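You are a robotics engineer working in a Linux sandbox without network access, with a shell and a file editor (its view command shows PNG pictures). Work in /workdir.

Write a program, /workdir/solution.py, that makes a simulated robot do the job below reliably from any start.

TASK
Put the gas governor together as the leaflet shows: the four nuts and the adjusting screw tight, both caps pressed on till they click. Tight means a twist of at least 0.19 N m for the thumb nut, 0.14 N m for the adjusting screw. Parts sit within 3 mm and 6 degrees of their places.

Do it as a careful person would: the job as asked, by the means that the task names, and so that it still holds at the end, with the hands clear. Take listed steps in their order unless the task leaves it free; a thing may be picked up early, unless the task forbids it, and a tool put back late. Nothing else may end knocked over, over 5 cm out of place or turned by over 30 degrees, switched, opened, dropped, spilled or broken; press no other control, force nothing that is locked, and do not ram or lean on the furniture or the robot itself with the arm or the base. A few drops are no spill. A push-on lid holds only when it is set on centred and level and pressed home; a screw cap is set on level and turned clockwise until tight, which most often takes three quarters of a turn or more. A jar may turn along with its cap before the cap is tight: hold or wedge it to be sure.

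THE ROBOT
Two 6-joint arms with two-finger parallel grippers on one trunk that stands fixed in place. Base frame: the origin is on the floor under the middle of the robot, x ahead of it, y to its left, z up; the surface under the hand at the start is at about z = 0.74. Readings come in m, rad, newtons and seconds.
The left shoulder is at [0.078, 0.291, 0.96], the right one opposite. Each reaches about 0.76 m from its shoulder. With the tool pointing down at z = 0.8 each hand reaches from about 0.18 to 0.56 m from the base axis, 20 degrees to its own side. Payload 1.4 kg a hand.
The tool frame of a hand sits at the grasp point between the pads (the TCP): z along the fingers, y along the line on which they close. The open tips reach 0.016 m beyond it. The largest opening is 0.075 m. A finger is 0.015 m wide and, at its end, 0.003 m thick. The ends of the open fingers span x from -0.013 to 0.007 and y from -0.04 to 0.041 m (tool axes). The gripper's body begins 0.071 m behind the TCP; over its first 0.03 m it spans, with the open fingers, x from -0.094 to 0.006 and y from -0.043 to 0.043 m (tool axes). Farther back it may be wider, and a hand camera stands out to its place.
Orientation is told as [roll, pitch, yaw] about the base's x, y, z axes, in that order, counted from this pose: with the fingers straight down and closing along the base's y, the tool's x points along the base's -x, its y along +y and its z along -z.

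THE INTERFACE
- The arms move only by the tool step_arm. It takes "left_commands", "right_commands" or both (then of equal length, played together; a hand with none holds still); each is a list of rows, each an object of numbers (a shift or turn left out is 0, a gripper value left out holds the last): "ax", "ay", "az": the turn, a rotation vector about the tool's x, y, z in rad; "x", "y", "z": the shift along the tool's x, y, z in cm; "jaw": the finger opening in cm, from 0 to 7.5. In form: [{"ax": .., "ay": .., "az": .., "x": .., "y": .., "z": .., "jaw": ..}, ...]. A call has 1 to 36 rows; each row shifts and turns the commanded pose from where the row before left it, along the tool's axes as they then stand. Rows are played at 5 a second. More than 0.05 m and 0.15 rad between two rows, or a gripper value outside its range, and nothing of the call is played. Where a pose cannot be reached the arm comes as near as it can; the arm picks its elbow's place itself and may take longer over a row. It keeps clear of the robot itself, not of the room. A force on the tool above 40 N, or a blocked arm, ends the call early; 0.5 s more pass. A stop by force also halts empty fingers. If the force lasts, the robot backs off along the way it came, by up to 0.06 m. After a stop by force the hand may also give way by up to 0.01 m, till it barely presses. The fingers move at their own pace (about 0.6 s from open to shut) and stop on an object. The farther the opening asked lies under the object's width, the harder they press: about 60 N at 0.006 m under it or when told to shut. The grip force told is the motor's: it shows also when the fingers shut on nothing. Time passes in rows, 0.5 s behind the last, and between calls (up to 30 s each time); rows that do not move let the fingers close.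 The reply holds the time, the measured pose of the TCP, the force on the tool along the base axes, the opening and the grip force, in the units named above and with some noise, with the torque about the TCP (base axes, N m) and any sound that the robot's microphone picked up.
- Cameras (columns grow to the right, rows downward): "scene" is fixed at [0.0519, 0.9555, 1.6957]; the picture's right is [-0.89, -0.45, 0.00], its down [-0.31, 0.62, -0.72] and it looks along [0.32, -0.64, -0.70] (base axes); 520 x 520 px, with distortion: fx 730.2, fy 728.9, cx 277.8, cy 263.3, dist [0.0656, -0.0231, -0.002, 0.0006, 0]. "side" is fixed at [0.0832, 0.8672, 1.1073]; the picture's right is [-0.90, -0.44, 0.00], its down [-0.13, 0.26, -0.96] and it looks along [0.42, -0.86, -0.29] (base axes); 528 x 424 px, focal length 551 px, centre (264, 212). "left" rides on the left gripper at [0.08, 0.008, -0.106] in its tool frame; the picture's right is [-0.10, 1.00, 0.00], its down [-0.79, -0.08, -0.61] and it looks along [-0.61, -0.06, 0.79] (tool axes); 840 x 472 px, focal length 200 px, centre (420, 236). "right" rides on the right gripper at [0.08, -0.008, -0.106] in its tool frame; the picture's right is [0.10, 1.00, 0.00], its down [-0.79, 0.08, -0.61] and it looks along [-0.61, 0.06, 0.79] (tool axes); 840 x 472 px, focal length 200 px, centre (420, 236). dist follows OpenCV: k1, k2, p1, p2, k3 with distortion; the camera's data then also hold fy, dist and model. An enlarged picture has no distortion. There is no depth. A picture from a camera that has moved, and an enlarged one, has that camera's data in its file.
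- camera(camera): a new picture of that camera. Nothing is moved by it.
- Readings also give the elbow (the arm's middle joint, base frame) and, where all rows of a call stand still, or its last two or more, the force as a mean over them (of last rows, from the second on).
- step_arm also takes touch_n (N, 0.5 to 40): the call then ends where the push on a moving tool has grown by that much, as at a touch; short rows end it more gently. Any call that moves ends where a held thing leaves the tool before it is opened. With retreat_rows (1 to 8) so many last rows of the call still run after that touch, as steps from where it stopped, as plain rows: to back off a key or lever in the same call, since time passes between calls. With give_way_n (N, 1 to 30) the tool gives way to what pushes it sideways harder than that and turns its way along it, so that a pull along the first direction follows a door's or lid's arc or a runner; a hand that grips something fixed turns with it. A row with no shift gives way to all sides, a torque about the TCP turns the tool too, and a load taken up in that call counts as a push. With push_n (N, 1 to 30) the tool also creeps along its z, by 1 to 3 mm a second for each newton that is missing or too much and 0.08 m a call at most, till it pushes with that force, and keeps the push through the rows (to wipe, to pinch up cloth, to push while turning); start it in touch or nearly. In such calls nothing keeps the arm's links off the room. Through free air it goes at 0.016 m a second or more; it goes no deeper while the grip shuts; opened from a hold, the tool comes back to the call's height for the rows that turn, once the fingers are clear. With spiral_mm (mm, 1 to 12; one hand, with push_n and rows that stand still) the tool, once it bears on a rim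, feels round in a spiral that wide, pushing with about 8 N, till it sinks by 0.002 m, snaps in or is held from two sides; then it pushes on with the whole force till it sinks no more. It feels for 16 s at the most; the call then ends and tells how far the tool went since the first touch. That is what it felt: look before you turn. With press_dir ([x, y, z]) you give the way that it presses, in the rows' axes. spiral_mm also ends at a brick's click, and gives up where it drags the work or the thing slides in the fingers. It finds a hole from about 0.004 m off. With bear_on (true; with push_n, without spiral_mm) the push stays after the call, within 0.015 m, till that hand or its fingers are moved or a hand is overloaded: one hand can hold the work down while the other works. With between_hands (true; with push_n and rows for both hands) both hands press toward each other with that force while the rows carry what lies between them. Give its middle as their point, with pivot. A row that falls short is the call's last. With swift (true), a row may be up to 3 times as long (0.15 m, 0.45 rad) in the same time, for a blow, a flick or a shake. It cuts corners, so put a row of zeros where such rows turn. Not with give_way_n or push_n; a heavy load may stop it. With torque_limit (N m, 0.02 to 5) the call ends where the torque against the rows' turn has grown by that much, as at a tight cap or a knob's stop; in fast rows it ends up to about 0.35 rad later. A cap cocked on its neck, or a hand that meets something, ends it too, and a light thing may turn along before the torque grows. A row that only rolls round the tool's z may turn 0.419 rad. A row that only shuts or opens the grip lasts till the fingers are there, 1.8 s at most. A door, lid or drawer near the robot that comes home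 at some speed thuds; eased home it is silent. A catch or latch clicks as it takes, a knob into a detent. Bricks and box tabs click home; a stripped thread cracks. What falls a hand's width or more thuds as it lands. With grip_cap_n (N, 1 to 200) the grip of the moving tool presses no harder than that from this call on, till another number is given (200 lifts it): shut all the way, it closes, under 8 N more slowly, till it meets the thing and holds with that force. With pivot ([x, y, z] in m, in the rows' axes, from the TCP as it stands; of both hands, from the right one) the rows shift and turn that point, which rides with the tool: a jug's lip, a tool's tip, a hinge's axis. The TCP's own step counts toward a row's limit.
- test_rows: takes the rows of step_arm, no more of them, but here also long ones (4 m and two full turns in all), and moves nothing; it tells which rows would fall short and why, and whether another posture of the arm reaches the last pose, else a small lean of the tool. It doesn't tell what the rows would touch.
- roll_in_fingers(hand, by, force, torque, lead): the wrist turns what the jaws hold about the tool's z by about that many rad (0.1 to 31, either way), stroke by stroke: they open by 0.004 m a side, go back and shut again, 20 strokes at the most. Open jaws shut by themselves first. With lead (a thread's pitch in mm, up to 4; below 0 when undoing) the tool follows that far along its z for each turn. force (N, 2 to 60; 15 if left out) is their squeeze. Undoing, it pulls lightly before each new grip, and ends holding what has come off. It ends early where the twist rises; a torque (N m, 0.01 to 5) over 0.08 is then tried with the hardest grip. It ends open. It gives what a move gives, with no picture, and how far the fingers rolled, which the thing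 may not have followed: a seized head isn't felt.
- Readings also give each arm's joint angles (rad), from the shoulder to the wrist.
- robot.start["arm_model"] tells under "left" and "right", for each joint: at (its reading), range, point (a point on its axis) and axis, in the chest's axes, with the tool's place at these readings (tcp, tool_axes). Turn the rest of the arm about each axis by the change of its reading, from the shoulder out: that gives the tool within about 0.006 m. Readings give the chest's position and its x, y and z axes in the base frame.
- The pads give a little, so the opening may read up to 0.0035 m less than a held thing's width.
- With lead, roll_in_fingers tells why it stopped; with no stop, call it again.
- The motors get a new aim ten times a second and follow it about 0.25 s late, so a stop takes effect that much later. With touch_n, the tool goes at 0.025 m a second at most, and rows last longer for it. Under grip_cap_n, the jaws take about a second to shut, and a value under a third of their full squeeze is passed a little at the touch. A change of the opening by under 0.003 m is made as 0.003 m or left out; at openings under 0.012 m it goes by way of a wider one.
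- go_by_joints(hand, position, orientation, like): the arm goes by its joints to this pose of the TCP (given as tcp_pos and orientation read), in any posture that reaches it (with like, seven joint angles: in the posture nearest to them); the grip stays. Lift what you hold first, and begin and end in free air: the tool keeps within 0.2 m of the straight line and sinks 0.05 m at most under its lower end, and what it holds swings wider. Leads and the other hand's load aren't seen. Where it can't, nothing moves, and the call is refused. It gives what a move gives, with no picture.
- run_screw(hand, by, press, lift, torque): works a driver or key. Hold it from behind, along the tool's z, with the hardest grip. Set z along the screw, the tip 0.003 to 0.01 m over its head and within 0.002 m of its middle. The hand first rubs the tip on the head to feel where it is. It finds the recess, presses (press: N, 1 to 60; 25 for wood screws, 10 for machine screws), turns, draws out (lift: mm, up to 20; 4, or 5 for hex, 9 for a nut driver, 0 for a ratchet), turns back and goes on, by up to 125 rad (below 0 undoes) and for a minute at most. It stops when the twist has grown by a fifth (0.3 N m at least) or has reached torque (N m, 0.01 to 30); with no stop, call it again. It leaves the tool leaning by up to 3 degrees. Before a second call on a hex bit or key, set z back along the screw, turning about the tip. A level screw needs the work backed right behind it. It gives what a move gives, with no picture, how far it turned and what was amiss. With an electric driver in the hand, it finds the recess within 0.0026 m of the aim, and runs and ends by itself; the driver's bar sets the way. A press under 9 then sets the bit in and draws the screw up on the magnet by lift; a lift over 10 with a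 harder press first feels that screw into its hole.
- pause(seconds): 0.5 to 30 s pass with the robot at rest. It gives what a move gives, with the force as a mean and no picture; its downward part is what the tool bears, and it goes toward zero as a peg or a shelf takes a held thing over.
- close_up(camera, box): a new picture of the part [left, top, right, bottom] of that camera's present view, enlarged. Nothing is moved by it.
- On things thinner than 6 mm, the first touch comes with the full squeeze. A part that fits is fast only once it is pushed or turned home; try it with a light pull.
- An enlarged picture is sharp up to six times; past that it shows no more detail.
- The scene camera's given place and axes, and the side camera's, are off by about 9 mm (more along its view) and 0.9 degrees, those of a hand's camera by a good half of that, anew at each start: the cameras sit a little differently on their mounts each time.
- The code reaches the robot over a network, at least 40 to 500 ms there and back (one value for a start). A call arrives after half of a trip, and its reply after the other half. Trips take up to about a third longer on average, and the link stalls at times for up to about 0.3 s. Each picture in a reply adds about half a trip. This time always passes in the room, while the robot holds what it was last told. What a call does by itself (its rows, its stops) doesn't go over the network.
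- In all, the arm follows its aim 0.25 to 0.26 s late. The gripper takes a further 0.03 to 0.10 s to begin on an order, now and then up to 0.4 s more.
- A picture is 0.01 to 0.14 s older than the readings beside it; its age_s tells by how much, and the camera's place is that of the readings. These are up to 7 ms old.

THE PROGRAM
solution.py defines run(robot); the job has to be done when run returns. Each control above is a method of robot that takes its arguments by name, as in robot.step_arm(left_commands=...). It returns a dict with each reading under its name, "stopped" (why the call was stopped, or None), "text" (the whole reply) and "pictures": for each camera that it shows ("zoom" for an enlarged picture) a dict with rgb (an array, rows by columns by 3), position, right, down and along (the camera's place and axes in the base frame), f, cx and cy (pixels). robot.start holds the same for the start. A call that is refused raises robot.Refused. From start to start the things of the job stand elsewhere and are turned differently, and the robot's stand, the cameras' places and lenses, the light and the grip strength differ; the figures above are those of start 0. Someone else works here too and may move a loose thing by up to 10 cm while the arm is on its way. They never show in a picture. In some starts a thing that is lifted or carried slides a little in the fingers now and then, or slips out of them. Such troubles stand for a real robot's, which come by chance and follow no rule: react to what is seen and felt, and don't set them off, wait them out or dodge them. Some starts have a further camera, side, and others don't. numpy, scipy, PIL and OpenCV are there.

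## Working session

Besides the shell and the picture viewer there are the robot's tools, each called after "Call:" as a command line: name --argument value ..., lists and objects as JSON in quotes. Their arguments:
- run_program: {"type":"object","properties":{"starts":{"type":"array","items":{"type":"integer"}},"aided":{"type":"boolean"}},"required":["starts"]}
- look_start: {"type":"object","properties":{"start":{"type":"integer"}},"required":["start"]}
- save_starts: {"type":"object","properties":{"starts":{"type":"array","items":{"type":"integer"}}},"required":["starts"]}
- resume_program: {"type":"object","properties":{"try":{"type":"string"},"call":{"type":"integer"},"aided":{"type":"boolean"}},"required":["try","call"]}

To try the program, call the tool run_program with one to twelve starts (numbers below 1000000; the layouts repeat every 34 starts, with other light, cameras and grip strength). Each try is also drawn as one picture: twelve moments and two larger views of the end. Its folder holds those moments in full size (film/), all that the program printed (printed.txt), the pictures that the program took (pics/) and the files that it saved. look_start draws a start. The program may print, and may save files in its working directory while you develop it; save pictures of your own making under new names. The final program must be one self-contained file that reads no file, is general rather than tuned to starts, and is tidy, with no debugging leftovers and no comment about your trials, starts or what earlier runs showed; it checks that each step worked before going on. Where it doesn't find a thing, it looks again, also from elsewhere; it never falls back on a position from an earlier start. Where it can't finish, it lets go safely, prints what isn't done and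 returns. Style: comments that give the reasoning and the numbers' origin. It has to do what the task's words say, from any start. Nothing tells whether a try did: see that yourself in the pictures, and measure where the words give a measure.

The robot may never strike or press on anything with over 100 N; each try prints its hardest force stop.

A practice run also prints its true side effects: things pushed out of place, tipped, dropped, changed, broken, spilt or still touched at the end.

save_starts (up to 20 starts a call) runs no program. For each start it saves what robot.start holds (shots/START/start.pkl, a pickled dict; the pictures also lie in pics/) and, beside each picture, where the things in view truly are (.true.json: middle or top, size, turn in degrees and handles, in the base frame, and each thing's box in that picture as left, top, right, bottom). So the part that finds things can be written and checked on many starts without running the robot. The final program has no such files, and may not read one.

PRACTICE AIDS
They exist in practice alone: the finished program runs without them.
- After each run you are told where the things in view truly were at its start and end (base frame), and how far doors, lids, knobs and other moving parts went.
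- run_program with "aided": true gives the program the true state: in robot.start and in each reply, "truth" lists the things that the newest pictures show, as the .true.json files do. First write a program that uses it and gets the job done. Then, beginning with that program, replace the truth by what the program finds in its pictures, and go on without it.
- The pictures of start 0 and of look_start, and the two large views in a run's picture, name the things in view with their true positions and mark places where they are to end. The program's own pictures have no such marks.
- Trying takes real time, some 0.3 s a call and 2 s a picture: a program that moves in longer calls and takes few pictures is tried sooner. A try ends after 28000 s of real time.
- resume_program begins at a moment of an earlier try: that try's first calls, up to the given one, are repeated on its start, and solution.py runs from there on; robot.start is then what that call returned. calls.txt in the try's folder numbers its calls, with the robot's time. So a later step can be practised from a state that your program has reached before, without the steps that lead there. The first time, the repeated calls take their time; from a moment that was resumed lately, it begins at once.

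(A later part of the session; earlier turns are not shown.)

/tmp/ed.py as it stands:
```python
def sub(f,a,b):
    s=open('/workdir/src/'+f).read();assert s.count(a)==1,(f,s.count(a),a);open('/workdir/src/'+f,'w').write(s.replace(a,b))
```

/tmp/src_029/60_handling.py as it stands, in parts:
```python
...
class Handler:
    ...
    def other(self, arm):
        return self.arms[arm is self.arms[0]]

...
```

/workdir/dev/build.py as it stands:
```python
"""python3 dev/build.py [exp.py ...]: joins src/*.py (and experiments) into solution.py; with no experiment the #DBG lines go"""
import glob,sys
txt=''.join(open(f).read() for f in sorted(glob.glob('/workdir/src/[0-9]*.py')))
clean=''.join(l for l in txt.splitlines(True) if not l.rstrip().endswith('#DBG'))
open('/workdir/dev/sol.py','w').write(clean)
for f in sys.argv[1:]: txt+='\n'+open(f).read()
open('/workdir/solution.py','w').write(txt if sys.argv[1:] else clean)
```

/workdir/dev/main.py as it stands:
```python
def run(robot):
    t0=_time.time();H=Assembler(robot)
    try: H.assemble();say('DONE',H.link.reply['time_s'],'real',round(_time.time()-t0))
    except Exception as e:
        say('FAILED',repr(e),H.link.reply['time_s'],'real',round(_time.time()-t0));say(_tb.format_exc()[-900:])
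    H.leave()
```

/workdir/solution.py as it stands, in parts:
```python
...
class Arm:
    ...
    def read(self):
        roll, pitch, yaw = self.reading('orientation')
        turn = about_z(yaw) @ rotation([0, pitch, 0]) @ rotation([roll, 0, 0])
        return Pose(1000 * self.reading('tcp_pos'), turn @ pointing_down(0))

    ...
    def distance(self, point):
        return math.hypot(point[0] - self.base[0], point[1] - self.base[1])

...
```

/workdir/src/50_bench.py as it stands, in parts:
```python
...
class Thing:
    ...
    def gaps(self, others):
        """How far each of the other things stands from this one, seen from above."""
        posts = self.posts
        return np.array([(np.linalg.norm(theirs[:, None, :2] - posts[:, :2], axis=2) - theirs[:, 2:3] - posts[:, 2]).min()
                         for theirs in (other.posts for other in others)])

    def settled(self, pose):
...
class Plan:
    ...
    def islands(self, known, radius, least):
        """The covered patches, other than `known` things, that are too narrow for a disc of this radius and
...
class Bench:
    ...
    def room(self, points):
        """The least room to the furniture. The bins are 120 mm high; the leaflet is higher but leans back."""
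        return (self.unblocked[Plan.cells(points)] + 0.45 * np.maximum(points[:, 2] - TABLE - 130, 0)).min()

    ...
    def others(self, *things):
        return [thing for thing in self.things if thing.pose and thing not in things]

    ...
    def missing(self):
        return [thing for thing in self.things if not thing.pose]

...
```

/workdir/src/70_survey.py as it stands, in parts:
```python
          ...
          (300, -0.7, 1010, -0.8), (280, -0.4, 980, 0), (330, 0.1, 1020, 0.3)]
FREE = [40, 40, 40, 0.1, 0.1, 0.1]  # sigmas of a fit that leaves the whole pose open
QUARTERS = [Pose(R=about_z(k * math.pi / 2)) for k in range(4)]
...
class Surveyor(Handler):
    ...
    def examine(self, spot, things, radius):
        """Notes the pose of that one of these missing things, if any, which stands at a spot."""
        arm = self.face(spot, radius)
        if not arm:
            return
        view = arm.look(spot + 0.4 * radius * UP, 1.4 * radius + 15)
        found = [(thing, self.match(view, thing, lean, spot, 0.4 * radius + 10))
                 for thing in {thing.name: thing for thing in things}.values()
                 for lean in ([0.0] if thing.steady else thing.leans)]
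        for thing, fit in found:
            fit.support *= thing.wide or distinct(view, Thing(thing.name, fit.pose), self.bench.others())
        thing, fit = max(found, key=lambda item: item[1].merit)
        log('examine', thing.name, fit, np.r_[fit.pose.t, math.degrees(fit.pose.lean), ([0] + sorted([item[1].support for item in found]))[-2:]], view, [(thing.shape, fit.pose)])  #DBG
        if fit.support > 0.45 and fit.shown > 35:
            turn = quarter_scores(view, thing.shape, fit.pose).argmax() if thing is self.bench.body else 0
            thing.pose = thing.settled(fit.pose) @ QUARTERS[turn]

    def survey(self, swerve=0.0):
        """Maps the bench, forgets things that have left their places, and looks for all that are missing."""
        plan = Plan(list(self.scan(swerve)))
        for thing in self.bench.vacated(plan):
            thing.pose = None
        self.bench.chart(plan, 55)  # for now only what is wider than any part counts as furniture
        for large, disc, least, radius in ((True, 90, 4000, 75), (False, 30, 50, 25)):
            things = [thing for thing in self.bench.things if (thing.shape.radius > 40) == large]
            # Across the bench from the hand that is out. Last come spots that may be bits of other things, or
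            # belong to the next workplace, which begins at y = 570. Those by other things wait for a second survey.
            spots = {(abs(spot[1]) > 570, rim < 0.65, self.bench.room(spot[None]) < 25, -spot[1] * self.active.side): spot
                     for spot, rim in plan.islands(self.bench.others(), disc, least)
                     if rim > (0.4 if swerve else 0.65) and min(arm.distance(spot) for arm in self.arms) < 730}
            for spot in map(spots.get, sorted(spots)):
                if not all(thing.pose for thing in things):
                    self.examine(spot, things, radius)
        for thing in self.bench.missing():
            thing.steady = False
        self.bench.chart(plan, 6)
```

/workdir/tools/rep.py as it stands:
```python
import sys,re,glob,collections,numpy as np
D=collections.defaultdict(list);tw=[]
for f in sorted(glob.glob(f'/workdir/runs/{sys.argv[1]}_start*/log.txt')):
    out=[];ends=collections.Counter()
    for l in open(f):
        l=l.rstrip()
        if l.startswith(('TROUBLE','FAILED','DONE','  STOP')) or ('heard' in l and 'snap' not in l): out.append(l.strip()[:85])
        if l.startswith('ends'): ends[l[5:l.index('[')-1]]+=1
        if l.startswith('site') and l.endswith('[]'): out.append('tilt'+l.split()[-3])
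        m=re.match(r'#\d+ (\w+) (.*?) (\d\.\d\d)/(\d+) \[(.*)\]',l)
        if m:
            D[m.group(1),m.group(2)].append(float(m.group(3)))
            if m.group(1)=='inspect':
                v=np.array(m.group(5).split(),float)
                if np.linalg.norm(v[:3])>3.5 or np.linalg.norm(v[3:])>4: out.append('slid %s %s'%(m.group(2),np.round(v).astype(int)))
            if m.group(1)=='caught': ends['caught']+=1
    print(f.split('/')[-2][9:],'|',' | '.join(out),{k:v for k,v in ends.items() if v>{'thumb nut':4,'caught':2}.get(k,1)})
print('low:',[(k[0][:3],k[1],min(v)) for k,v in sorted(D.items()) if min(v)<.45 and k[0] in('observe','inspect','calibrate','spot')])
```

```bash
cd /workdir && cat /tmp/ed.py && python3 - <<'EOF'
exec(open('/tmp/ed.py').read())
sub('src/70_survey.py', '''        for large, disc, least, radius in ((True, 90, 4000, 75), (False, 30, 50, 25)):
            things = [thing for thing in self.bench.things if (thing.shape.radius > 40) == large]
            # Across the bench from the hand that is out. Last come spots that may be bits of other things, or
            # belong to the next workplace, which begins at y = 570. Those by other things wait for a second survey.
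            spots = {(abs(spot[1]) > 570, rim < 0.65, self.bench.room(spot[None]) < 25, -spot[1] * self.active.side): spot
                     for spot, rim in plan.islands(self.bench.others(), disc, least)
                     if rim > (0.4 if swerve else 0.65) and min(arm.distance(spot) for arm in self.arms) < 730}
            for spot in map(spots.get, sorted(spots)):
                if not all(thing.pose for thing in things):
                    self.examine(spot, things, radius)
''', '''
        def rank(island):
            """Across the bench from the hand that is out; last what may be a bit of something else."""
            spot, rim = island
            return abs(spot[1]) > NEXT_DOOR, rim < 0.65, self.bench.room(spot[None]) < 25, -spot[1] * self.active.side
        for wide, disc, least, radius in ((True, 90, 4000, 75), (False, 30, 50, 25)):
            for spot, rim in sorted(plan.islands(self.bench.others(), disc, least), key=rank):
                things = [thing for thing in self.bench.missing() if thing.wide == wide]
                # Patches that join on to other things wait for a second survey.
                if things and rim > (0.4 if swerve else 0.65) and min(arm.distance(spot) for arm in self.arms) < 730:
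                    self.examine(spot, things, radius)
''')
sub('src/70_survey.py', '''        if fit.support > 0.45 and fit.shown > 35:
            turn =''', '''        if fit.support > (0.55 if abs(spot[1]) > NEXT_DOOR else 0.45) and fit.shown > 35:
            turn =''')
sub('src/70_survey.py', '''FREE = [40, 40, 40''', '''NEXT_DOOR = 570  # the y at which the mat ends and the next workplace, with things of its own, begins
FREE = [40, 40, 40''')
sub('src/50_bench.py', '''        posts = self.posts
        return np.array([(np.linalg.norm(theirs[:, None, :2] - posts[:, :2], axis=2) - theirs[:, 2:3] - posts[:, 2]).min()
                         for theirs in (other.posts for other in others)])
''', '''        mine = self.posts
        return np.array([(np.linalg.norm(posts[:, None, :2] - mine[:, :2], axis=2) - posts[:, 2:3] - mine[:, 2]).min()
                         for posts in (other.posts for other in others)])
''')
EOF
python3 dev/build.py && awk 'length>120' solution.py | head; sed -n 1,40p solution.py; diff <(sed -n '/def examine/,/def survey/p' /tmp/src_069/70_survey.py) <(sed -n '/def examine/,/def survey/p' src/70_survey.py)
```

```text
def sub(f,a,b):
    s=open('/workdir/src/'+f).read();assert s.count(a)==1,(f,s.count(a),a);open('/workdir/src/'+f,'w').write(s.replace(a,b))
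        return np.array([(np.linalg.norm(theirs[:, None, :2] - posts[:, :2], axis=2) - theirs[:, 2:3] - posts[:, 2]).min()
            spots = {(abs(spot[1]) > 570, rim < 0.65, self.bench.room(spot[None]) < 25, -spot[1] * self.active.side): spot
"""Puts the gas governor together as its leaflet shows.

The arms' readings are some degrees off and the fits leave under a millimetre, so everything is done by
sight: outlines of the parts are fitted to the pictures of the hands' cameras. The program

1. finds the body, and calibrates both arms by looking at it from several sides;
2. maps the bench and finds the other parts;
3. moves the body, if need be, to where the hands can turn all four nuts;
4. fetches each part in turn, measures it in the fingers and the governor under it, sets it in, and checks it
   by sight, height, twist or click.

A part that was moved, has slipped or has toppled is looked for and taken again.
"""
import itertools
import math
from contextlib import contextmanager
from functools import cached_property

import cv2
import numpy as np
from scipy import ndimage
from scipy.optimize import least_squares

# Lengths are in mm and angles in rad throughout; the robot's m and cm are converted in Arm.
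TABLE = 740.0  # height of the bench, from the task
UP = np.array([0.0, 0.0, 1.0])


class Trouble(Exception):
    """A step did not work out."""


# ---------------------------------------------------------------- rigid motions

def rotation(vector):
    return cv2.Rodrigues(np.asarray(vector, float))[0]


def rotvec(matrix):
    """Rotation vector of a matrix; OpenCV's own rounds small turns off to zero."""
2c2
<         """Tells which of these things, if any, stands at a spot. If it was missing, its pose is noted."""
---
>         """Notes the pose of that one of these missing things, if any, which stands at a spot."""
7,8d6
<         # One thing of each kind: a missing one, or else the nearest, which may be all that there is here.
<         things = sorted(things, key=lambda thing: -np.linalg.norm(thing.pose.t - spot) if thing.pose else 0)
11a10,11
>         for thing, fit in found:
>             fit.support *= thing.wide or distinct(view, Thing(thing.name, fit.pose), self.bench.others())
13,14c13,14
<         log('examine', thing.name, fit, np.r_[fit.pose.t, math.degrees(fit.pose.lean), sorted([item[1].support for item in found])[-2:]], view, [(thing.shape, fit.pose)])  #DBG
<         if fit.support > 0.45 and fit.shown > 35 and not thing.pose:
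---
>         log('examine', thing.name, fit, np.r_[fit.pose.t, math.degrees(fit.pose.lean), ([0] + sorted([item[1].support for item in found]))[-2:]], view, [(thing.shape, fit.pose)])  #DBG
>         if fit.support > 0.45 and fit.shown > 35:Traceback (most recent call last):
  File "<stdin>", line 2, in <module>
  File "<string>", line 2, in sub
FileNotFoundError: [Errno 2] No such file or directory: '/workdir/src/src/70_survey.py'
```

```bash
cd /workdir && python3 - <<'EOF'
exec(open('/tmp/ed.py').read())
sub('70_survey.py', '''        for large, disc, least, radius in ((True, 90, 4000, 75), (False, 30, 50, 25)):
            things = [thing for thing in self.bench.things if (thing.shape.radius > 40) == large]
            # Across the bench from the hand that is out. Last come spots that may be bits of other things, or
            # belong to the next workplace, which begins at y = 570. Those by other things wait for a second survey.
            spots = {(abs(spot[1]) > 570, rim < 0.65, self.bench.room(spot[None]) < 25, -spot[1] * self.active.side): spot
                     for spot, rim in plan.islands(self.bench.others(), disc, least)
                     if rim > (0.4 if swerve else 0.65) and min(arm.distance(spot) for arm in self.arms) < 730}
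            for spot in map(spots.get, sorted(spots)):
                if not all(thing.pose for thing in things):
                    self.examine(spot, things, radius)
''', '''
        def rank(island):
            """Across the bench from the hand that is out; last what may be a bit of something else."""
            spot, rim = island
            return abs(spot[1]) > NEXT_DOOR, rim < 0.65, self.bench.room(spot[None]) < 25, -spot[1] * self.active.side
        for wide, disc, least, radius in ((True, 90, 4000, 75), (False, 30, 50, 25)):
            for spot, rim in sorted(plan.islands(self.bench.others(), disc, least), key=rank):
                things = [thing for thing in self.bench.missing() if thing.wide == wide]
                # Patches that join on to other things wait for a second survey.
                if things and rim > (0.4 if swerve else 0.65) and min(arm.distance(spot) for arm in self.arms) < 730:
                    self.examine(spot, things, radius)
''')
sub('70_survey.py', '''        if fit.support > 0.45 and fit.shown > 35:
            turn =''', '''        if fit.support > (0.55 if abs(spot[1]) > NEXT_DOOR else 0.45) and fit.shown > 35:
            turn =''')
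sub('70_survey.py', '''FREE = [40, 40, 40''', '''NEXT_DOOR = 570  # the y at which the mat ends and the next workplace, with things of its own, begins
FREE = [40, 40, 40''')
sub('50_bench.py', '''        posts = self.posts
        return np.array([(np.linalg.norm(theirs[:, None, :2] - posts[:, :2], axis=2) - theirs[:, 2:3] - posts[:, 2]).min()
                         for theirs in (other.posts for other in others)])
''', '''        mine = self.posts
        return np.array([(np.linalg.norm(posts[:, None, :2] - mine[:, :2], axis=2) - posts[:, 2:3] - mine[:, 2]).min()
                         for posts in (other.posts for other in others)])
''')
EOF
python3 dev/build.py && awk 'length>120' solution.py | head; grep -h "examine" runs/069_start17[0-9]/log.txt | head -70
```

```text
#19 examine diaphragm 0.67/352 [516.87 474.56 741.32   0.38   0.36   0.67]
#20 examine cover 0.77/404 [560.64 -94.85 743.82   0.59   0.38   0.77]
#21 examine adjusting screw 0.73/174 [331.78 -98.25 741.41   0.47   0.65   0.73]
#22 examine thumb nut 0.59/157 [495.98  21.87 741.78   0.45   0.40   0.59]
#23 examine thumb nut 0.57/156 [432.60  33.06 741.32   0.56   0.36   0.57]
#24 examine filter ring 0.82/168 [527.61 101.94 741.06   0.21   0.26   0.82]
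#25 examine dust cap 0.77/165 [661.01 115.03 740.60   0.99   0.22   0.77]
#26 examine thumb nut 0.62/156 [525.06 172.95 740.85   0.57   0.42   0.62]
#27 examine thumb nut 0.64/157 [636.58 246.75 740.38   0.29   0.43   0.64]
#28 examine valve spindle 0.65/178 [353.17 289.33 740.80   0.14   0.42   0.65]
#29 examine test point cap 0.76/85 [487.63 344.99 741.46   0.48   0.14   0.76]
#30 examine spring 0.69/135 [399.04 414.58 741.57   0.21   0.32   0.69]
#31 examine spring button 0.72/133 [324.05 461.74 738.78   0.42   0.28   0.72]
#46 examine valve spindle 0.71/168 [364.33 274.64 754.56 104.97   0.21   0.71]
#16 examine diaphragm 0.71/352 [538.82 480.65 742.70   0.61   0.36   0.71]
#17 examine cover 0.82/404 [478.66  11.91 743.71   0.77   0.38   0.82]
#18 examine valve spindle 0.72/178 [391.98 479.76 741.17   0.59   0.42   0.72]
#19 examine spring button 0.76/132 [238.56 424.88 739.03   0.33   0.28   0.76]
#20 examine spring 0.70/136 [410.06 369.74 740.60   0.35   0.36   0.70]
#21 examine test point cap 0.80/85 [468.79 349.01 742.39   0.61   0.14   0.80]
#22 examine filter ring 0.84/155 [267.47 289.74 739.23   0.19   0.39   0.84]
#23 examine thumb nut 0.70/156 [520.08 188.63 741.30   0.48   0.39   0.70]
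#24 examine thumb nut 0.65/156 [251.29  26.50 741.15   0.45   0.38   0.65]
#25 examine thumb nut 0.66/156 [387.01  15.70 742.33   0.35   0.34   0.66]
#26 examine thumb nut 0.69/156 [344.92 -46.65 740.70   0.20   0.39   0.69]
#27 examine dust cap 0.83/162 [459.57 -99.22 741.01   0.34   0.19   0.83]
#28 examine adjusting screw 0.76/174 [ 283.07 -164.06  740.44    0.33    0.50    0.76]
#36 examine filter ring 0.76/156 [186.02 229.93 738.48   0.33   0.36   0.76]
#16 examine cover 0.87/412 [ 404.52 -319.01  740.27    0.54    0.44    0.87]
#17 examine diaphragm 0.71/352 [598.94 347.12 739.53   0.35   0.40   0.71]
#18 examine valve spindle 0.83/176 [328.88 252.07 740.03   0.33   0.45   0.83]
#19 examine spring button 0.83/133 [474.46 173.58 739.26   0.04   0.38   0.83]
#20 examine test point cap 0.89/85 [359.33 139.58 740.74   0.25   0.17   0.89]
#21 examine filter ring 0.84/167 [411.30 128.61 739.18   0.37   0.25   0.84]
#22 examine adjusting screw 0.78/175 [533.63 102.18 740.53   0.77   0.48   0.78]
#23 examine thumb nut 0.75/156 [378.19  14.06 740.64   0.21   0.43   0.75]
#24 examine thumb nut 0.73/156 [303.39 -16.56 741.94   0.32   0.30   0.73]
#25 examine spring 0.64/136 [428.24 -28.75 741.50   0.42   0.46   0.64]
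#26 examine thumb nut 0.71/156 [ 526.57 -163.05  740.22    0.13    0.35    0.71]
#27 examine dust cap 0.80/163 [ 519.30 -230.79  739.89    0.30    0.14    0.80]
#28 examine thumb nut 0.70/157 [ 634.60 -236.91  740.82    0.13    0.49    0.70]
#95 examine cover 0.87/421 [ 405.55 -319.63  740.36    0.57    0.13    0.87]
#103 examine cover 0.84/421 [ 314.16 -103.12  741.54    0.25    0.14    0.84]
#16 examine diaphragm 0.76/353 [564.15 262.02 739.18   0.12   0.38   0.76]
#17 examine cover 0.80/409 [ 303.75 -320.14  741.77    1.02    0.45    0.80]
#18 examine thumb nut 0.66/157 [ 549.65 -334.75  742.50    0.54    0.32    0.66]
#19 examine filter ring 0.82/167 [ 414.62 -175.75  741.26    0.51    0.21    0.82]
#20 examine dust cap 0.80/162 [ 280.04 -169.50  740.95    0.41    0.16    0.80]
#21 examine thumb nut 0.60/157 [ 527.97 -158.81  742.48    0.57    0.32    0.60]
#22 examine thumb nut 0.68/156 [451.68 -82.29 740.99   0.35   0.31   0.68]
#23 examine adjusting screw 0.77/176 [356.63 -47.87 742.64   0.70   0.54   0.77]
#24 examine thumb nut 0.72/157 [526.14  17.22 742.25   0.23   0.55   0.72]
#25 examine valve spindle 0.80/178 [457.57  61.42 741.93   0.70   0.42   0.80]
#26 examine spring button 0.85/132 [396.73  72.69 741.14   0.35   0.40   0.85]
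#27 examine spring 0.68/136 [280.96 242.91 739.73   0.34   0.45   0.68]
#28 examine test point cap 0.82/85 [307.44 344.81 739.38   0.36   0.13   0.82]
#43 examine valve spindle 0.68/177 [416.44  -0.26 744.40   0.79   0.42   0.68]
#20 examine cover 0.83/419 [482.18  77.90 741.47   0.63   0.44   0.83]
#21 examine diaphragm 0.74/351 [338.14  44.80 741.98   0.69   0.36   0.74]
#22 examine valve spindle 0.74/176 [385.34 446.29 740.46   0.16   0.41   0.74]
#23 examine filter ring 0.89/169 [612.23 286.78 739.38   0.07   0.23   0.89]
#24 examine thumb nut 0.73/156 [528.50 212.44 739.68   0.20   0.38   0.73]
#25 examine spring 0.64/137 [617.11 205.23 739.20   0.38   0.41   0.64]
#26 examine test point cap 0.86/84 [336.84 198.15 740.27   0.26   0.13   0.86]
#27 examine spring button 0.83/133 [582.94  66.26 739.63   0.48   0.35   0.83]
#28 examine thumb nut 0.65/156 [488.17 -23.66 741.51   0.35   0.34   0.65]
#29 examine thumb nut 0.67/156 [ 573.27 -125.95  743.04    0.41    0.37    0.67]
#30 examine adjusting screw 0.75/174 [ 271.06 -133.39  742.25    0.33    0.53    0.75]
#31 examine thumb nut 0.63/155 [ 370.73 -168.96  741.00    0.26    0.34    0.63]
#32 examine dust cap 0.79/162 [ 441.03 -191.25  741.16    0.10    0.15    0.79]
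```

```bash
cd /workdir && python3 dev/build.py dev/dbg.py dev/main.py && python3 -c "import ast;ast.parse(open('solution.py').read())"
```

```text
(no output)
```

Call:
run_program --starts '[171,179,181,191,192,193,195,197,198,199,200,201]' --aided true

```text
start 171: the program ran to its end; ended at 2187 s after 1464 calls; force stops 0; side effects: none; picture: runs/071_start171/film.png
truly, at the start (base frame, m): governor body middle [0.393, 0.178, 0.775], turned 1.0 degrees; filter ring middle [0.526, 0.104, 0.756], turned 89.0 degrees; valve spindle middle [0.354, 0.289, 0.762], turned 125.0 degrees; diaphragm middle [0.517, 0.475, 0.75], turned 162.0 degrees; spring middle [0.399, 0.414, 0.759], turned -131.0 degrees; spring button middle [0.325, 0.46, 0.747], turned 71.0 degrees; governor cover middle [0.559, -0.095, 0.775], turned -9.0 degrees; thumb nut middle [0.523, 0.174, 0.746], turned -158.0 degrees; thumb nut middle [0.431, 0.035, 0.746], turned -108.0 degrees; thumb nut middle [0.635, 0.248, 0.746], turned -136.0 degrees; thumb nut middle [0.495, 0.024, 0.746], turned 76.0 degrees; adjusting screw middle [0.332, -0.098, 0.752], turned 24.0 degrees; dust cap middle [0.657, 0.117, 0.753], turned -80.0 degrees; test point cap middle [0.488, 0.344, 0.749], turned 53.0 degrees
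truly, at the end (base frame, m): governor body middle [0.394, 0.178, 0.775], turned 0.0 degrees; filter ring middle [0.394, 0.179, 0.768], turned -165.0 degrees; valve spindle middle [0.394, 0.178, 0.774], turned 102.0 degrees; diaphragm middle [0.394, 0.178, 0.796], turned -90.0 degrees; spring middle [0.394, 0.178, 0.819], turned -174.0 degrees; spring button middle [0.394, 0.178, 0.84], turned 15.0 degrees; governor cover middle [0.395, 0.178, 0.823], turned -1.0 degrees; thumb nut middle [0.355, 0.14, 0.8], turned 10.0 degrees; thumb nut middle [0.434, 0.217, 0.8], turned -20.0 degrees; thumb nut middle [0.433, 0.139, 0.8], turned 145.0 degrees; thumb nut middle [0.356, 0.218, 0.8], turned -96.0 degrees; adjusting screw middle [0.395, 0.178, 0.861], turned 150.0 degrees; dust cap middle [0.394, 0.178, 0.865], turned -106.0 degrees; test point cap middle [0.458, 0.178, 0.793], turned 44.0 degrees

start 179: the program ran to its end; ended at 2317 s after 1650 calls; force stops 0; side effects: none; picture: runs/071_start179/film.png
truly, at the start (base frame, m): governor body middle [0.471, 0.348, 0.775], turned 3.0 degrees; filter ring middle [0.612, 0.287, 0.756], turned 141.0 degrees; valve spindle middle [0.386, 0.446, 0.762], turned 79.0 degrees; diaphragm middle [0.34, 0.046, 0.75], turned -68.0 degrees; spring middle [0.616, 0.205, 0.759], turned -43.0 degrees; spring button middle [0.583, 0.07, 0.747], turned 103.0 degrees; governor cover middle [0.482, 0.078, 0.775], turned 180.0 degrees; thumb nut middle [0.568, -0.129, 0.746], turned -102.0 degrees; thumb nut middle [0.528, 0.213, 0.746], turned -131.0 degrees; thumb nut middle [0.372, -0.169, 0.746], turned -120.0 degrees; thumb nut middle [0.485, -0.027, 0.746], turned 70.0 degrees; adjusting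 screw middle [0.272, -0.132, 0.752], turned -165.0 degrees; dust cap middle [0.441, -0.192, 0.753], turned -95.0 degrees; test point cap middle [0.338, 0.2, 0.749], turned -167.0 degrees
truly, at the end (base frame, m): governor body middle [0.314, 0.051, 0.775], turned -98.0 degrees; filter ring middle [0.314, 0.051, 0.768], turned 87.0 degrees; valve spindle middle [0.314, 0.051, 0.774], turned 1.0 degrees; diaphragm middle [0.314, 0.052, 0.796], turned -8.0 degrees; spring middle [0.314, 0.051, 0.819], turned -89.0 degrees; spring button middle [0.313, 0.051, 0.84], turned 87.0 degrees; governor cover middle [0.314, 0.05, 0.823], turned -98.0 degrees; thumb nut middle [0.281, 0.095, 0.8], turned 67.0 degrees; thumb nut middle [0.358, 0.084, 0.8], turned -59.0 degrees; thumb nut middle [0.347, 0.007, 0.8], turned 167.0 degrees; thumb nut middle [0.27, 0.018, 0.8], turned 16.0 degrees; adjusting screw middle [0.314, 0.05, 0.861], turned -166.0 degrees; dust cap middle [0.314, 0.05, 0.865], turned -56.0 degrees; test point cap middle [0.305, -0.013, 0.792], turned 116.0 degrees; swirl disc middle [0.445, 0.77, 0.791], turned -90.0 degrees; swirl disc rest middle [0.445, 0.77, 0.745], turned -90.0 degrees

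start 181: the program ran to its end; ended at 2069 s after 1436 calls; force stops 0; side effects: none; picture: runs/071_start181/film.png
truly, at the start (base frame, m): governor body middle [0.538, -0.13, 0.775], turned 159.0 degrees; filter ring middle [0.341, 0.322, 0.756], turned -119.0 degrees; valve spindle middle [0.309, 0.128, 0.762], turned 11.0 degrees; diaphragm middle [0.534, 0.193, 0.75], turned 155.0 degrees; spring middle [0.393, 0.161, 0.759], turned -136.0 degrees; spring button middle [0.42, 0.069, 0.747], turned 36.0 degrees; governor cover middle [0.361, -0.198, 0.775], turned -144.0 degrees; thumb nut middle [0.347, 0.004, 0.746], turned 104.0 degrees; thumb nut middle [0.571, -0.437, 0.746], turned -6.0 degrees; thumb nut middle [0.46, -0.384, 0.746], turned 62.0 degrees; thumb nut middle [0.44, -0.315, 0.746], turned -176.0 degrees; adjusting screw middle [0.633, -0.289, 0.752], turned -157.0 degrees; dust cap middle [0.57, 0.031, 0.753], turned 174.0 degrees; test point cap middle [0.434, -0.013, 0.749], turned 123.0 degrees; swirl disc middle [0.495, 0.62, 0.791], turned -90.0 degrees; swirl disc rest middle [0.495, 0.62, 0.745], turned -90.0 degrees
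truly, at the end (base frame, m): governor body middle [0.344, -0.01, 0.775], turned 90.0 degrees; filter ring middle [0.344, -0.01, 0.768], turned -170.0 degrees; valve spindle middle [0.344, -0.01, 0.774], turned -6.0 degrees; diaphragm middle [0.344, -0.009, 0.796], turned -90.0 degrees; spring middle [0.344, -0.009, 0.819], turned -165.0 degrees; spring button middle [0.345, -0.009, 0.84], turned -12.0 degrees; governor cover middle [0.344, -0.01, 0.823], turned -90.0 degrees; thumb nut middle [0.305, -0.049, 0.8], turned -105.0 degrees; thumb nut middle [0.383, 0.029, 0.8], turned -88.0 degrees; thumb nut middle [0.383, -0.049, 0.8], turned 14.0 degrees; thumb nut middle [0.305, 0.029, 0.8], turned -86.0 degrees; adjusting screw middle [0.344, -0.01, 0.861], turned -112.0 degrees; dust cap middle [0.344, -0.01, 0.864], turned 152.0 degrees; test point cap middle [0.344, 0.054, 0.792], turned 176.0 degrees; swirl disc middle [0.495, 0.62, 0.791], turned -90.0 degrees; swirl disc rest middle [0.495, 0.62, 0.745], turned -90.0 degrees

start 191: the program ran to its end; ended at 2222 s after 1493 calls; force stops 0; side effects: none; picture: runs/071_start191/film.png
truly, at the start (base frame, m): governor body middle [0.442, 0.208, 0.775], turned 99.0 degrees; filter ring middle [0.646, 0.512, 0.756], turned 27.0 degrees; valve spindle middle [0.532, 0.471, 0.762], turned 118.0 degrees; diaphragm middle [0.583, 0.336, 0.75], turned -91.0 degrees; spring middle [0.59, 0.449, 0.759], turned 58.0 degrees; spring button middle [0.427, 0.326, 0.747], turned -177.0 degrees; governor cover middle [0.506, 0.028, 0.775], turned 64.0 degrees; thumb nut middle [0.568, 0.177, 0.746], turned -99.0 degrees; thumb nut middle [0.381, -0.062, 0.746], turned 147.0 degrees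; thumb nut middle [0.631, -0.058, 0.746], turned 97.0 degrees; thumb nut middle [0.563, -0.144, 0.746], turned 125.0 degrees; adjusting screw middle [0.651, -0.164, 0.752], turned -156.0 degrees; dust cap middle [0.396, 0.068, 0.753], turned 167.0 degrees; test point cap middle [0.379, 0.466, 0.749], turned -34.0 degrees
truly, at the end (base frame, m): governor body middle [0.433, 0.211, 0.775], turned -16.0 degrees; filter ring middle [0.432, 0.21, 0.768], turned 18.0 degrees; valve spindle middle [0.433, 0.21, 0.774], turned -176.0 degrees; diaphragm middle [0.433, 0.21, 0.796], turned -106.0 degrees; spring middle [0.433, 0.211, 0.819], turned 24.0 degrees; spring button middle [0.433, 0.211, 0.84], turned 159.0 degrees; governor cover middle [0.433, 0.211, 0.823], turned 74.0 degrees; thumb nut middle [0.385, 0.184, 0.8], turned 172.0 degrees; thumb nut middle [0.482, 0.237, 0.8], turned -80.0 degrees; thumb nut middle [0.46, 0.162, 0.8], turned 72.0 degrees; thumb nut middle [0.407, 0.259, 0.8], turned -118.0 degrees; adjusting screw middle [0.433, 0.211, 0.861], turned -97.0 degrees; dust cap middle [0.433, 0.211, 0.864], turned -175.0 degrees; test point cap middle [0.494, 0.192, 0.793], turned -79.0 degrees

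start 192: the program ran to its end; ended at 1971 s after 1457 calls; force stops 0; side effects: none; picture: runs/071_start192/film.png
truly, at the start (base frame, m): governor body middle [0.532, -0.023, 0.775], turned -180.0 degrees; filter ring middle [0.469, -0.129, 0.756], turned 147.0 degrees; valve spindle middle [0.638, 0.255, 0.762], turned -63.0 degrees; diaphragm middle [0.534, 0.152, 0.75], turned 12.0 degrees; spring middle [0.524, 0.283, 0.759], turned -50.0 degrees; spring button middle [0.47, 0.28, 0.747], turned -54.0 degrees; governor cover middle [0.588, -0.223, 0.775], turned 90.0 degrees; thumb nut middle [0.432, 0.08, 0.746], turned -114.0 degrees; thumb nut middle [0.364, 0.141, 0.746], turned -16.0 degrees; thumb nut middle [0.413, 0.012, 0.746], turned 45.0 degrees; thumb nut middle [0.355, -0.138, 0.746], turned 121.0 degrees; adjusting screw middle [0.327, -0.082, 0.752], turned -65.0 degrees; dust cap middle [0.419, -0.248, 0.753], turned -166.0 degrees; test point cap middle [0.369, 0.063, 0.749], turned 11.0 degrees
truly, at the end (base frame, m): governor body middle [0.359, 0.291, 0.775], turned 89.0 degrees; filter ring middle [0.359, 0.291, 0.768], turned -96.0 degrees; valve spindle middle [0.359, 0.291, 0.774], turned -64.0 degrees; diaphragm middle [0.359, 0.292, 0.796], turned -2.0 degrees; spring middle [0.358, 0.292, 0.819], turned 8.0 degrees; spring button middle [0.358, 0.291, 0.84], turned -57.0 degrees; governor cover middle [0.359, 0.291, 0.823], turned 178.0 degrees; thumb nut middle [0.397, 0.251, 0.8], turned -161.0 degrees; thumb nut middle [0.321, 0.331, 0.8], turned 75.0 degrees; thumb nut middle [0.319, 0.253, 0.8], turned -24.0 degrees; thumb nut middle [0.399, 0.329, 0.8], turned -166.0 degrees; adjusting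 screw middle [0.359, 0.291, 0.861], turned 25.0 degrees; dust cap middle [0.359, 0.291, 0.864], turned -85.0 degrees; test point cap middle [0.36, 0.355, 0.792], turned 137.0 degrees; swirl disc middle [0.495, 0.62, 0.791], turned -90.0 degrees; swirl disc rest middle [0.495, 0.62, 0.745], turned -90.0 degrees

start 193: the program ran to its end; ended at 2373 s after 1598 calls; force stops 0; side effects: none; picture: runs/071_start193/film.png
truly, at the start (base frame, m): governor body middle [0.478, 0.17, 0.775], turned -92.0 degrees; filter ring middle [0.281, 0.233, 0.756], turned -116.0 degrees; valve spindle middle [0.451, 0.32, 0.762], turned 150.0 degrees; diaphragm middle [0.434, 0.567, 0.75], turned 68.0 degrees; spring middle [0.459, 0.432, 0.759], turned 2.0 degrees; spring button middle [0.322, 0.373, 0.747], turned -57.0 degrees; governor cover middle [0.487, 0.0, 0.775], turned 17.0 degrees; thumb nut middle [0.324, 0.159, 0.746], turned 72.0 degrees; thumb nut middle [0.363, 0.216, 0.746], turned 25.0 degrees; thumb nut middle [0.396, -0.162, 0.746], turned -13.0 degrees; thumb nut middle [0.372, 0.064, 0.746], turned -22.0 degrees; adjusting screw middle [0.263, -0.041, 0.752], turned -179.0 degrees; dust cap middle [0.592, 0.224, 0.753], turned 77.0 degrees; test point cap middle [0.359, 0.425, 0.749], turned 78.0 degrees
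truly, at the end (base frame, m): governor body middle [0.315, -0.041, 0.775], turned 0.0 degrees; filter ring middle [0.316, -0.041, 0.768], turned -155.0 degrees; valve spindle middle [0.316, -0.041, 0.774], turned 128.0 degrees; diaphragm middle [0.315, -0.041, 0.796], turned 90.0 degrees; spring middle [0.315, -0.04, 0.819], turned -70.0 degrees; spring button middle [0.315, -0.041, 0.84], turned -129.0 degrees; governor cover middle [0.316, -0.041, 0.823], turned 0.0 degrees; thumb nut middle [0.354, -0.002, 0.8], turned 95.0 degrees; thumb nut middle [0.276, -0.08, 0.8], turned -118.0 degrees; thumb nut middle [0.276, -0.002, 0.8], turned 50.0 degrees; thumb nut middle [0.354, -0.08, 0.8], turned 150.0 degrees; adjusting screw middle [0.316, -0.041, 0.861], turned -164.0 degrees; dust cap middle [0.316, -0.041, 0.864], turned -10.0 degrees; test point cap middle [0.379, -0.042, 0.792], turned 64.0 degrees

start 195: the program ran to its end; ended at 2237 s after 1737 calls; force stops 0; side effects: none; picture: runs/071_start195/film.png
truly, at the start (base frame, m): governor body middle [0.351, 0.16, 0.775], turned 6.0 degrees; filter ring middle [0.587, 0.136, 0.756], turned -18.0 degrees; valve spindle middle [0.448, 0.37, 0.762], turned 74.0 degrees; diaphragm middle [0.547, 0.296, 0.75], turned -166.0 degrees; spring middle [0.472, 0.133, 0.759], turned 129.0 degrees; spring button middle [0.639, 0.473, 0.747], turned 85.0 degrees; governor cover middle [0.576, -0.012, 0.775], turned -84.0 degrees; thumb nut middle [0.298, -0.224, 0.746], turned -67.0 degrees; thumb nut middle [0.313, -0.013, 0.746], turned -161.0 degrees; thumb nut middle [0.464, 0.053, 0.746], turned 124.0 degrees; thumb nut middle [0.358, -0.06, 0.746], turned -158.0 degrees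; adjusting screw middle [0.447, -0.016, 0.752], turned 54.0 degrees; dust cap middle [0.437, -0.153, 0.753], turned -178.0 degrees; test point cap middle [0.495, 0.493, 0.749], turned 170.0 degrees
truly, at the end (base frame, m): governor body middle [0.308, 0.055, 0.775], turned -3.0 degrees; filter ring middle [0.308, 0.054, 0.768], turned -65.0 degrees; valve spindle middle [0.309, 0.054, 0.774], turned -44.0 degrees; diaphragm middle [0.309, 0.055, 0.796], turned 87.0 degrees; spring middle [0.308, 0.054, 0.819], turned 102.0 degrees; spring button middle [0.309, 0.054, 0.84], turned 3.0 degrees; governor cover middle [0.309, 0.055, 0.823], turned -3.0 degrees; thumb nut middle [0.271, 0.096, 0.8], turned 5.0 degrees; thumb nut middle [0.349, 0.092, 0.8], turned -106.0 degrees; thumb nut middle [0.345, 0.014, 0.8], turned 136.0 degrees; thumb nut middle [0.267, 0.018, 0.8], turned 142.0 degrees; adjusting screw middle [0.309, 0.055, 0.861], turned 148.0 degrees; dust cap middle [0.309, 0.055, 0.865], turned -145.0 degrees; test point cap middle [0.372, 0.052, 0.792], turned -157.0 degrees

start 197: the program ran to its end; ended at 2423 s after 1591 calls; force stops 0; side effects: none; picture: runs/071_start197/film.png
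truly, at the start (base frame, m): governor body middle [0.565, 0.2, 0.775], turned 167.0 degrees; filter ring middle [0.589, 0.527, 0.756], turned -84.0 degrees; valve spindle middle [0.382, 0.127, 0.762], turned 130.0 degrees; diaphragm middle [0.494, 0.361, 0.75], turned -94.0 degrees; spring middle [0.308, 0.158, 0.759], turned -147.0 degrees; spring button middle [0.495, 0.566, 0.747], turned -74.0 degrees; governor cover middle [0.5, 0.005, 0.775], turned -12.0 degrees; thumb nut middle [0.325, -0.074, 0.746], turned 148.0 degrees; thumb nut middle [0.297, 0.069, 0.746], turned -13.0 degrees; thumb nut middle [0.656, -0.104, 0.746], turned -49.0 degrees; thumb nut middle [0.623, 0.028, 0.746], turned 11.0 degrees; adjusting screw middle [0.463, -0.101, 0.752], turned 23.0 degrees; dust cap middle [0.317, 0.003, 0.753], turned 74.0 degrees; test point cap middle [0.576, 0.374, 0.749], turned -113.0 degrees
truly, at the end (base frame, m): governor body middle [0.445, 0.222, 0.775], turned -14.0 degrees; filter ring middle [0.445, 0.222, 0.768], turned -120.0 degrees; valve spindle middle [0.445, 0.222, 0.774], turned 146.0 degrees; diaphragm middle [0.445, 0.222, 0.796], turned -14.0 degrees; spring middle [0.444, 0.221, 0.819], turned -130.0 degrees; spring button middle [0.444, 0.222, 0.84], turned -14.0 degrees; governor cover middle [0.445, 0.222, 0.823], turned -14.0 degrees; thumb nut middle [0.397, 0.193, 0.8], turned 83.0 degrees; thumb nut middle [0.492, 0.25, 0.8], turned 31.0 degrees; thumb nut middle [0.473, 0.174, 0.8], turned -45.0 degrees; thumb nut middle [0.417, 0.269, 0.8], turned 82.0 degrees; adjusting screw middle [0.445, 0.222, 0.861], turned 78.0 degrees; dust cap middle [0.445, 0.222, 0.864], turned 110.0 degrees; test point cap middle [0.507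, 0.206, 0.792], turned -31.0 degrees

start 198: the program ran to its end; ended at 18 s after 14 calls; force stops 0; side effects: none; picture: runs/071_start198/film.png
truly, at the start (base frame, m): governor body middle [0.323, -0.248, 0.775], turned -93.0 degrees; filter ring middle [0.527, -0.283, 0.756], turned -54.0 degrees; valve spindle middle [0.56, 0.029, 0.762], turned 121.0 degrees; diaphragm middle [0.424, 0.214, 0.75], turned -67.0 degrees; spring middle [0.404, -0.08, 0.759], turned -123.0 degrees; spring button middle [0.479, -0.056, 0.747], turned -131.0 degrees; governor cover middle [0.509, -0.402, 0.775], turned 66.0 degrees; thumb nut middle [0.664, -0.366, 0.746], turned -97.0 degrees; thumb nut middle [0.538, -0.123, 0.746], turned -87.0 degrees; thumb nut middle [0.595, -0.268, 0.746], turned -40.0 degrees; thumb nut middle [0.33, -0.032, 0.746], turned -173.0 degrees; adjusting screw middle [0.582, -0.07, 0.752], turned 59.0 degrees; dust cap middle [0.389, -0.393, 0.753], turned -132.0 degrees; test point cap middle [0.643, 0.225, 0.749], turned -57.0 degrees; swirl disc middle [0.495, 0.52, 0.791], turned -90.0 degrees; swirl disc rest middle [0.495, 0.52, 0.745], turned -90.0 degrees
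truly, at the end (base frame, m): governor body middle [0.323, -0.248, 0.775], turned -93.0 degrees; filter ring middle [0.527, -0.283, 0.756], turned -54.0 degrees; valve spindle middle [0.56, 0.029, 0.762], turned 121.0 degrees; diaphragm middle [0.424, 0.214, 0.75], turned -67.0 degrees; spring middle [0.404, -0.08, 0.759], turned -123.0 degrees; spring button middle [0.479, -0.056, 0.747], turned -131.0 degrees; governor cover middle [0.509, -0.402, 0.775], turned 66.0 degrees; thumb nut middle [0.664, -0.366, 0.746], turned -97.0 degrees; thumb nut middle [0.538, -0.123, 0.746], turned -87.0 degrees; thumb nut middle [0.595, -0.268, 0.746], turned -40.0 degrees; thumb nut middle [0.33, -0.032, 0.746], turned -173.0 degrees; adjusting screw middle [0.582, -0.07, 0.752], turned 59.0 degrees; dust cap middle [0.389, -0.393, 0.753], turned -132.0 degrees; test point cap middle [0.643, 0.225, 0.749], turned -57.0 degrees; swirl disc middle [0.495, 0.52, 0.791], turned -90.0 degrees; swirl disc rest middle [0.495, 0.52, 0.745], turned -90.0 degrees

start 199: the program ran to its end; ended at 1968 s after 1538 calls; force stops 0; side effects: none; picture: runs/071_start199/film.png
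truly, at the start (base frame, m): governor body middle [0.533, 0.083, 0.775], turned -179.0 degrees; filter ring middle [0.634, -0.03, 0.756], turned -70.0 degrees; valve spindle middle [0.335, 0.113, 0.762], turned -28.0 degrees; diaphragm middle [0.609, 0.396, 0.75], turned -15.0 degrees; spring middle [0.357, 0.314, 0.759], turned 48.0 degrees; spring button middle [0.681, 0.094, 0.747], turned 68.0 degrees; governor cover middle [0.522, -0.091, 0.775], turned 34.0 degrees; thumb nut middle [0.602, 0.183, 0.746], turned 74.0 degrees; thumb nut middle [0.415, 0.225, 0.746], turned 29.0 degrees; thumb nut middle [0.329, -0.14, 0.746], turned -178.0 degrees; thumb nut middle [0.399, -0.104, 0.746], turned -161.0 degrees; adjusting screw middle [0.515, -0.255, 0.752], turned 169.0 degrees; dust cap middle [0.355, -0.204, 0.753], turned -118.0 degrees; test point cap middle [0.498, 0.363, 0.749], turned -179.0 degrees
truly, at the end (base frame, m): governor body middle [0.352, 0.008, 0.775], turned 0.0 degrees; filter ring middle [0.353, 0.009, 0.768], turned -45.0 degrees; valve spindle middle [0.353, 0.009, 0.774], turned -42.0 degrees; diaphragm middle [0.353, 0.008, 0.796], turned 0.0 degrees; spring middle [0.353, 0.008, 0.819], turned -4.0 degrees; spring button middle [0.353, 0.008, 0.84], turned 36.0 degrees; governor cover middle [0.353, 0.008, 0.823], turned 90.0 degrees; thumb nut middle [0.391, -0.031, 0.8], turned -62.0 degrees; thumb nut middle [0.391, 0.047, 0.8], turned 36.0 degrees; thumb nut middle [0.313, -0.031, 0.8], turned -167.0 degrees; thumb nut middle [0.313, 0.047, 0.8], turned -92.0 degrees; adjusting screw middle [0.353, 0.008, 0.861], turned -93.0 degrees; dust cap middle [0.353, 0.008, 0.864], turned -92.0 degrees; test point cap middle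 [0.416, 0.008, 0.792], turned 172.0 degrees; swirl disc middle [0.495, 0.72, 0.791], turned -90.0 degrees; swirl disc rest middle [0.495, 0.72, 0.745], turned -90.0 degrees

start 200: the program ran to its end; ended at 2410 s after 1367 calls; force stops 0; side effects: none; picture: runs/071_start200/film.png
truly, at the start (base frame, m): governor body middle [0.404, 0.208, 0.775], turned 174.0 degrees; filter ring middle [0.218, 0.191, 0.756], turned 120.0 degrees; valve spindle middle [0.456, 0.559, 0.762], turned -87.0 degrees; diaphragm middle [0.389, 0.385, 0.75], turned -34.0 degrees; spring middle [0.5, 0.507, 0.759], turned 147.0 degrees; spring button middle [0.429, 0.501, 0.747], turned 52.0 degrees; governor cover middle [0.48, 0.06, 0.775], turned -180.0 degrees; thumb nut middle [0.317, -0.095, 0.746], turned 174.0 degrees; thumb nut middle [0.548, -0.136, 0.746], turned -14.0 degrees; thumb nut middle [0.381, -0.062, 0.746], turned 52.0 degrees; thumb nut middle [0.247, -0.074, 0.746], turned 117.0 degrees; adjusting screw middle [0.465, -0.071, 0.752], turned 161.0 degrees; dust cap middle [0.367, 0.093, 0.753], turned -145.0 degrees; test point cap middle [0.293, 0.112, 0.749], turned -171.0 degrees; governor leaflet middle [0.717, 0.21, 0.873], turned -90.0 degrees
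truly, at the end (base frame, m): governor body middle [0.405, 0.22, 0.775], turned -13.0 degrees; filter ring middle [0.405, 0.219, 0.768], turned -178.0 degrees; valve spindle middle [0.405, 0.219, 0.774], turned -63.0 degrees; diaphragm middle [0.405, 0.22, 0.796], turned -14.0 degrees; spring middle [0.405, 0.22, 0.819], turned -167.0 degrees; spring button middle [0.405, 0.22, 0.84], turned 96.0 degrees; governor cover middle [0.405, 0.219, 0.823], turned 77.0 degrees; thumb nut middle [0.358, 0.191, 0.8], turned 24.0 degrees; thumb nut middle [0.434, 0.173, 0.8], turned -18.0 degrees; thumb nut middle [0.377, 0.267, 0.8], turned -121.0 degrees; thumb nut middle [0.452, 0.248, 0.8], turned -180.0 degrees; adjusting screw middle [0.405, 0.219, 0.861], turned -93.0 degrees; dust cap middle [0.404, 0.219, 0.865], turned -127.0 degrees; test point cap middle [0.468, 0.205, 0.792], turned -148.0 degrees

start 201: the program ran to its end; ended at 2487 s after 1880 calls; force stops 0; side effects: none; picture: runs/071_start201/film.png
truly, at the start (base frame, m): governor body middle [0.514, 0.176, 0.775], turned -80.0 degrees; filter ring middle [0.58, 0.47, 0.756], turned 2.0 degrees; valve spindle middle [0.4, 0.122, 0.762], turned 133.0 degrees; diaphragm middle [0.421, 0.392, 0.75], turned -135.0 degrees; spring middle [0.296, 0.253, 0.759], turned 8.0 degrees; spring button middle [0.405, 0.249, 0.747], turned -171.0 degrees; governor cover middle [0.585, -0.041, 0.775], turned 139.0 degrees; thumb nut middle [0.638, 0.199, 0.746], turned -52.0 degrees; thumb nut middle [0.298, -0.05, 0.746], turned -65.0 degrees; thumb nut middle [0.376, -0.08, 0.746], turned 19.0 degrees; thumb nut middle [0.445, -0.007, 0.746], turned -96.0 degrees; adjusting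 screw middle [0.337, -0.194, 0.752], turned -161.0 degrees; dust cap middle [0.48, -0.218, 0.753], turned 81.0 degrees; test point cap middle [0.651, 0.104, 0.749], turned 12.0 degrees
truly, at the end (base frame, m): governor body middle [0.335, 0.025, 0.775], turned -48.0 degrees; filter ring middle [0.335, 0.026, 0.768], turned 169.0 degrees; valve spindle middle [0.336, 0.026, 0.774], turned 111.0 degrees; diaphragm middle [0.335, 0.026, 0.796], turned 132.0 degrees; spring middle [0.336, 0.026, 0.819], turned -31.0 degrees; spring button middle [0.336, 0.026, 0.84], turned 147.0 degrees; governor cover middle [0.336, 0.026, 0.823], turned 133.0 degrees; thumb nut middle [0.333, -0.03, 0.8], turned -170.0 degrees; thumb nut middle [0.39, 0.023, 0.8], turned -61.0 degrees; thumb nut middle [0.28, 0.028, 0.8], turned 152.0 degrees; thumb nut middle [0.338, 0.08, 0.8], turned -126.0 degrees; adjusting screw middle [0.336, 0.026, 0.861], turned -132.0 degrees; dust cap middle [0.335, 0.026, 0.865], turned 120.0 degrees; test point cap middle [0.378, -0.022, 0.792], turned -16.0 degrees
```

```bash
cd /workdir && cat runs/071_start198/printed.txt | tail -30; cat runs/071_start198/log.txt | tail -30; cat runs/071_start198/calls.txt | cut -c1-220; python3 tools/rep.py 071
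```

```text
FAILED Trouble('the right camera does not show its fingers') 17.1 real 7
Traceback (most recent call last):
  File "solution.py", line 2311, in run
    try: H.assemble();say('DONE',H.link.reply['time_s'],'real',round(_time.time()-t0))
         ~~~~~~~~~~^^
  File "solution.py", line 2185, in assemble
    self.calibrate()
    ~~~~~~~~~~~~~~^^
  File "solution.py", line 1634, in calibrate
    arm.calibrate_mount()
    ~~~~~~~~~~~~~~~~~~~^^
  File "solution.py", line 818, in calibrate_mount
    raise Trouble(f'the {self.name} camera does not show its fingers')
<run_path>.Trouble: the right camera does not show its fingers

1 1.8 s step_arm
2 3.1 s step_arm
3 4.6 s pause
4 5.0 s close_up
5 7.2 s step_arm
6 8.6 s step_arm
7 10.0 s pause
8 10.5 s close_up
9 12.1 s step_arm
10 13.5 s pause
11 14.0 s close_up
12 15.5 s step_arm
13 17.1 s pause
14 17.5 s close_up
171 | STOP t1146 stopped in row 5 (left hand): the held thing left the tool; the commanded  | TROUBLE the thumb nut is not in the fingers 1147.5 | DONE 2181.5 real 2435 {}
179 | tilt0 | TROUBLE the diaphragm does not sit right 771.6 | slid cover [-1  0  5  0 -1 -2] | TROUBLE the thumb nut is not where it was 1326.7 | DONE 2309.6 real 2210 {'filter ring': 5, 'caught': 3}
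181 | tilt0 | DONE 2060.5 real 1917 {}
191 | tilt0 | DONE 2216.8 real 2050 {}
192 | tilt30 | TROUBLE the filter ring is not where it was 264.4 | DONE 1966.5 real 1904 {}
193 | tilt0 | slid body [ 8 -1  2  0  9  2] | STOP t416 stopped in row 9 (left hand): the held thing left the tool; the commanded p | TROUBLE the valve spindle is not in the fingers 416.7 | STOP t514 stopped in row 4 (left hand): the held thing left the tool; the commanded p | TROUBLE the valve spindle is not in the fingers 515.2 | >> t2117 heard: thud | STOP t2117 stopped in row 6 (left hand): the held thing left the tool; the commanded  | TROUBLE the dust cap is not in the fingers 2118.1 | DONE 2364.8 real 2201 {}
195 | tilt0 | STOP t435 stopped in row 3 (left hand): the held thing left the tool; the commanded p | TROUBLE the valve spindle is not in the fingers 436.3 | STOP t666 stopped in row 3 (left hand): the held thing left the tool; the commanded p | TROUBLE the diaphragm is not in the fingers 667.0 | TROUBLE the diaphragm is not where it was 734.5 | DONE 2230.4 real 2281 {}
197 | tilt0 | STOP t743 stopped in row 4 (right hand): the held thing left the tool; the commanded  | TROUBLE the cover is not in the fingers 744.7 | STOP t1177 stopped in row 5 (left hand): the held thing left the tool; the commanded  | TROUBLE the thumb nut is not in the fingers 1178.7 | TROUBLE the adjusting screw is not where it was 2041.1 | DONE 2416.4 real 2229 {}
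198 | FAILED Trouble('the right camera does not show its fingers') 17.1 real 7 {}
199 | tilt0 | TROUBLE the cover is not where it was 267.4 | >> t781 heard: thud | STOP t781 stopped in row 4 (left hand): the held thing left the tool; the commanded p | TROUBLE the cover is not in the fingers 782.5 | slid cover [ 1  1 10 -1  1 -1] | DONE 1961.0 real 1925 {}
200 | tilt0 | slid body [ 5  0  2 -1  5  2] | STOP t702 stopped in row 4 (left hand): the held thing left the tool; the commanded p | TROUBLE the spring button is not in the fingers 703.9 | DONE 2402.4 real 2237 {}
201 | tilt0 | STOP t344 stopped in row 3 (left hand): the held thing left the tool; the commanded p | TROUBLE the filter ring is not in the fingers 345.5 | STOP t1025 stopped in row 4 (left hand): the held thing left the tool; the commanded  | TROUBLE the thumb nut is not in the fingers 1026.1 | slid thumb nut [ 4 -2  5  0  2  0] | slid test point cap [-4  0 -2  0  0  0] | DONE 2479.5 real 2387 {}
low: [('cal', 'right', 0.15), ('ins', 'diaphragm', 0.42), ('obs', 'adjusting screw', 0.02), ('obs', 'body', 0.3), ('obs', 'diaphragm', 0.04), ('obs', 'dust cap', 0.36), ('obs', 'filter ring', 0.06), ('obs', 'thumb nut', 0.0), ('spo', 'body', 0.23)]
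```

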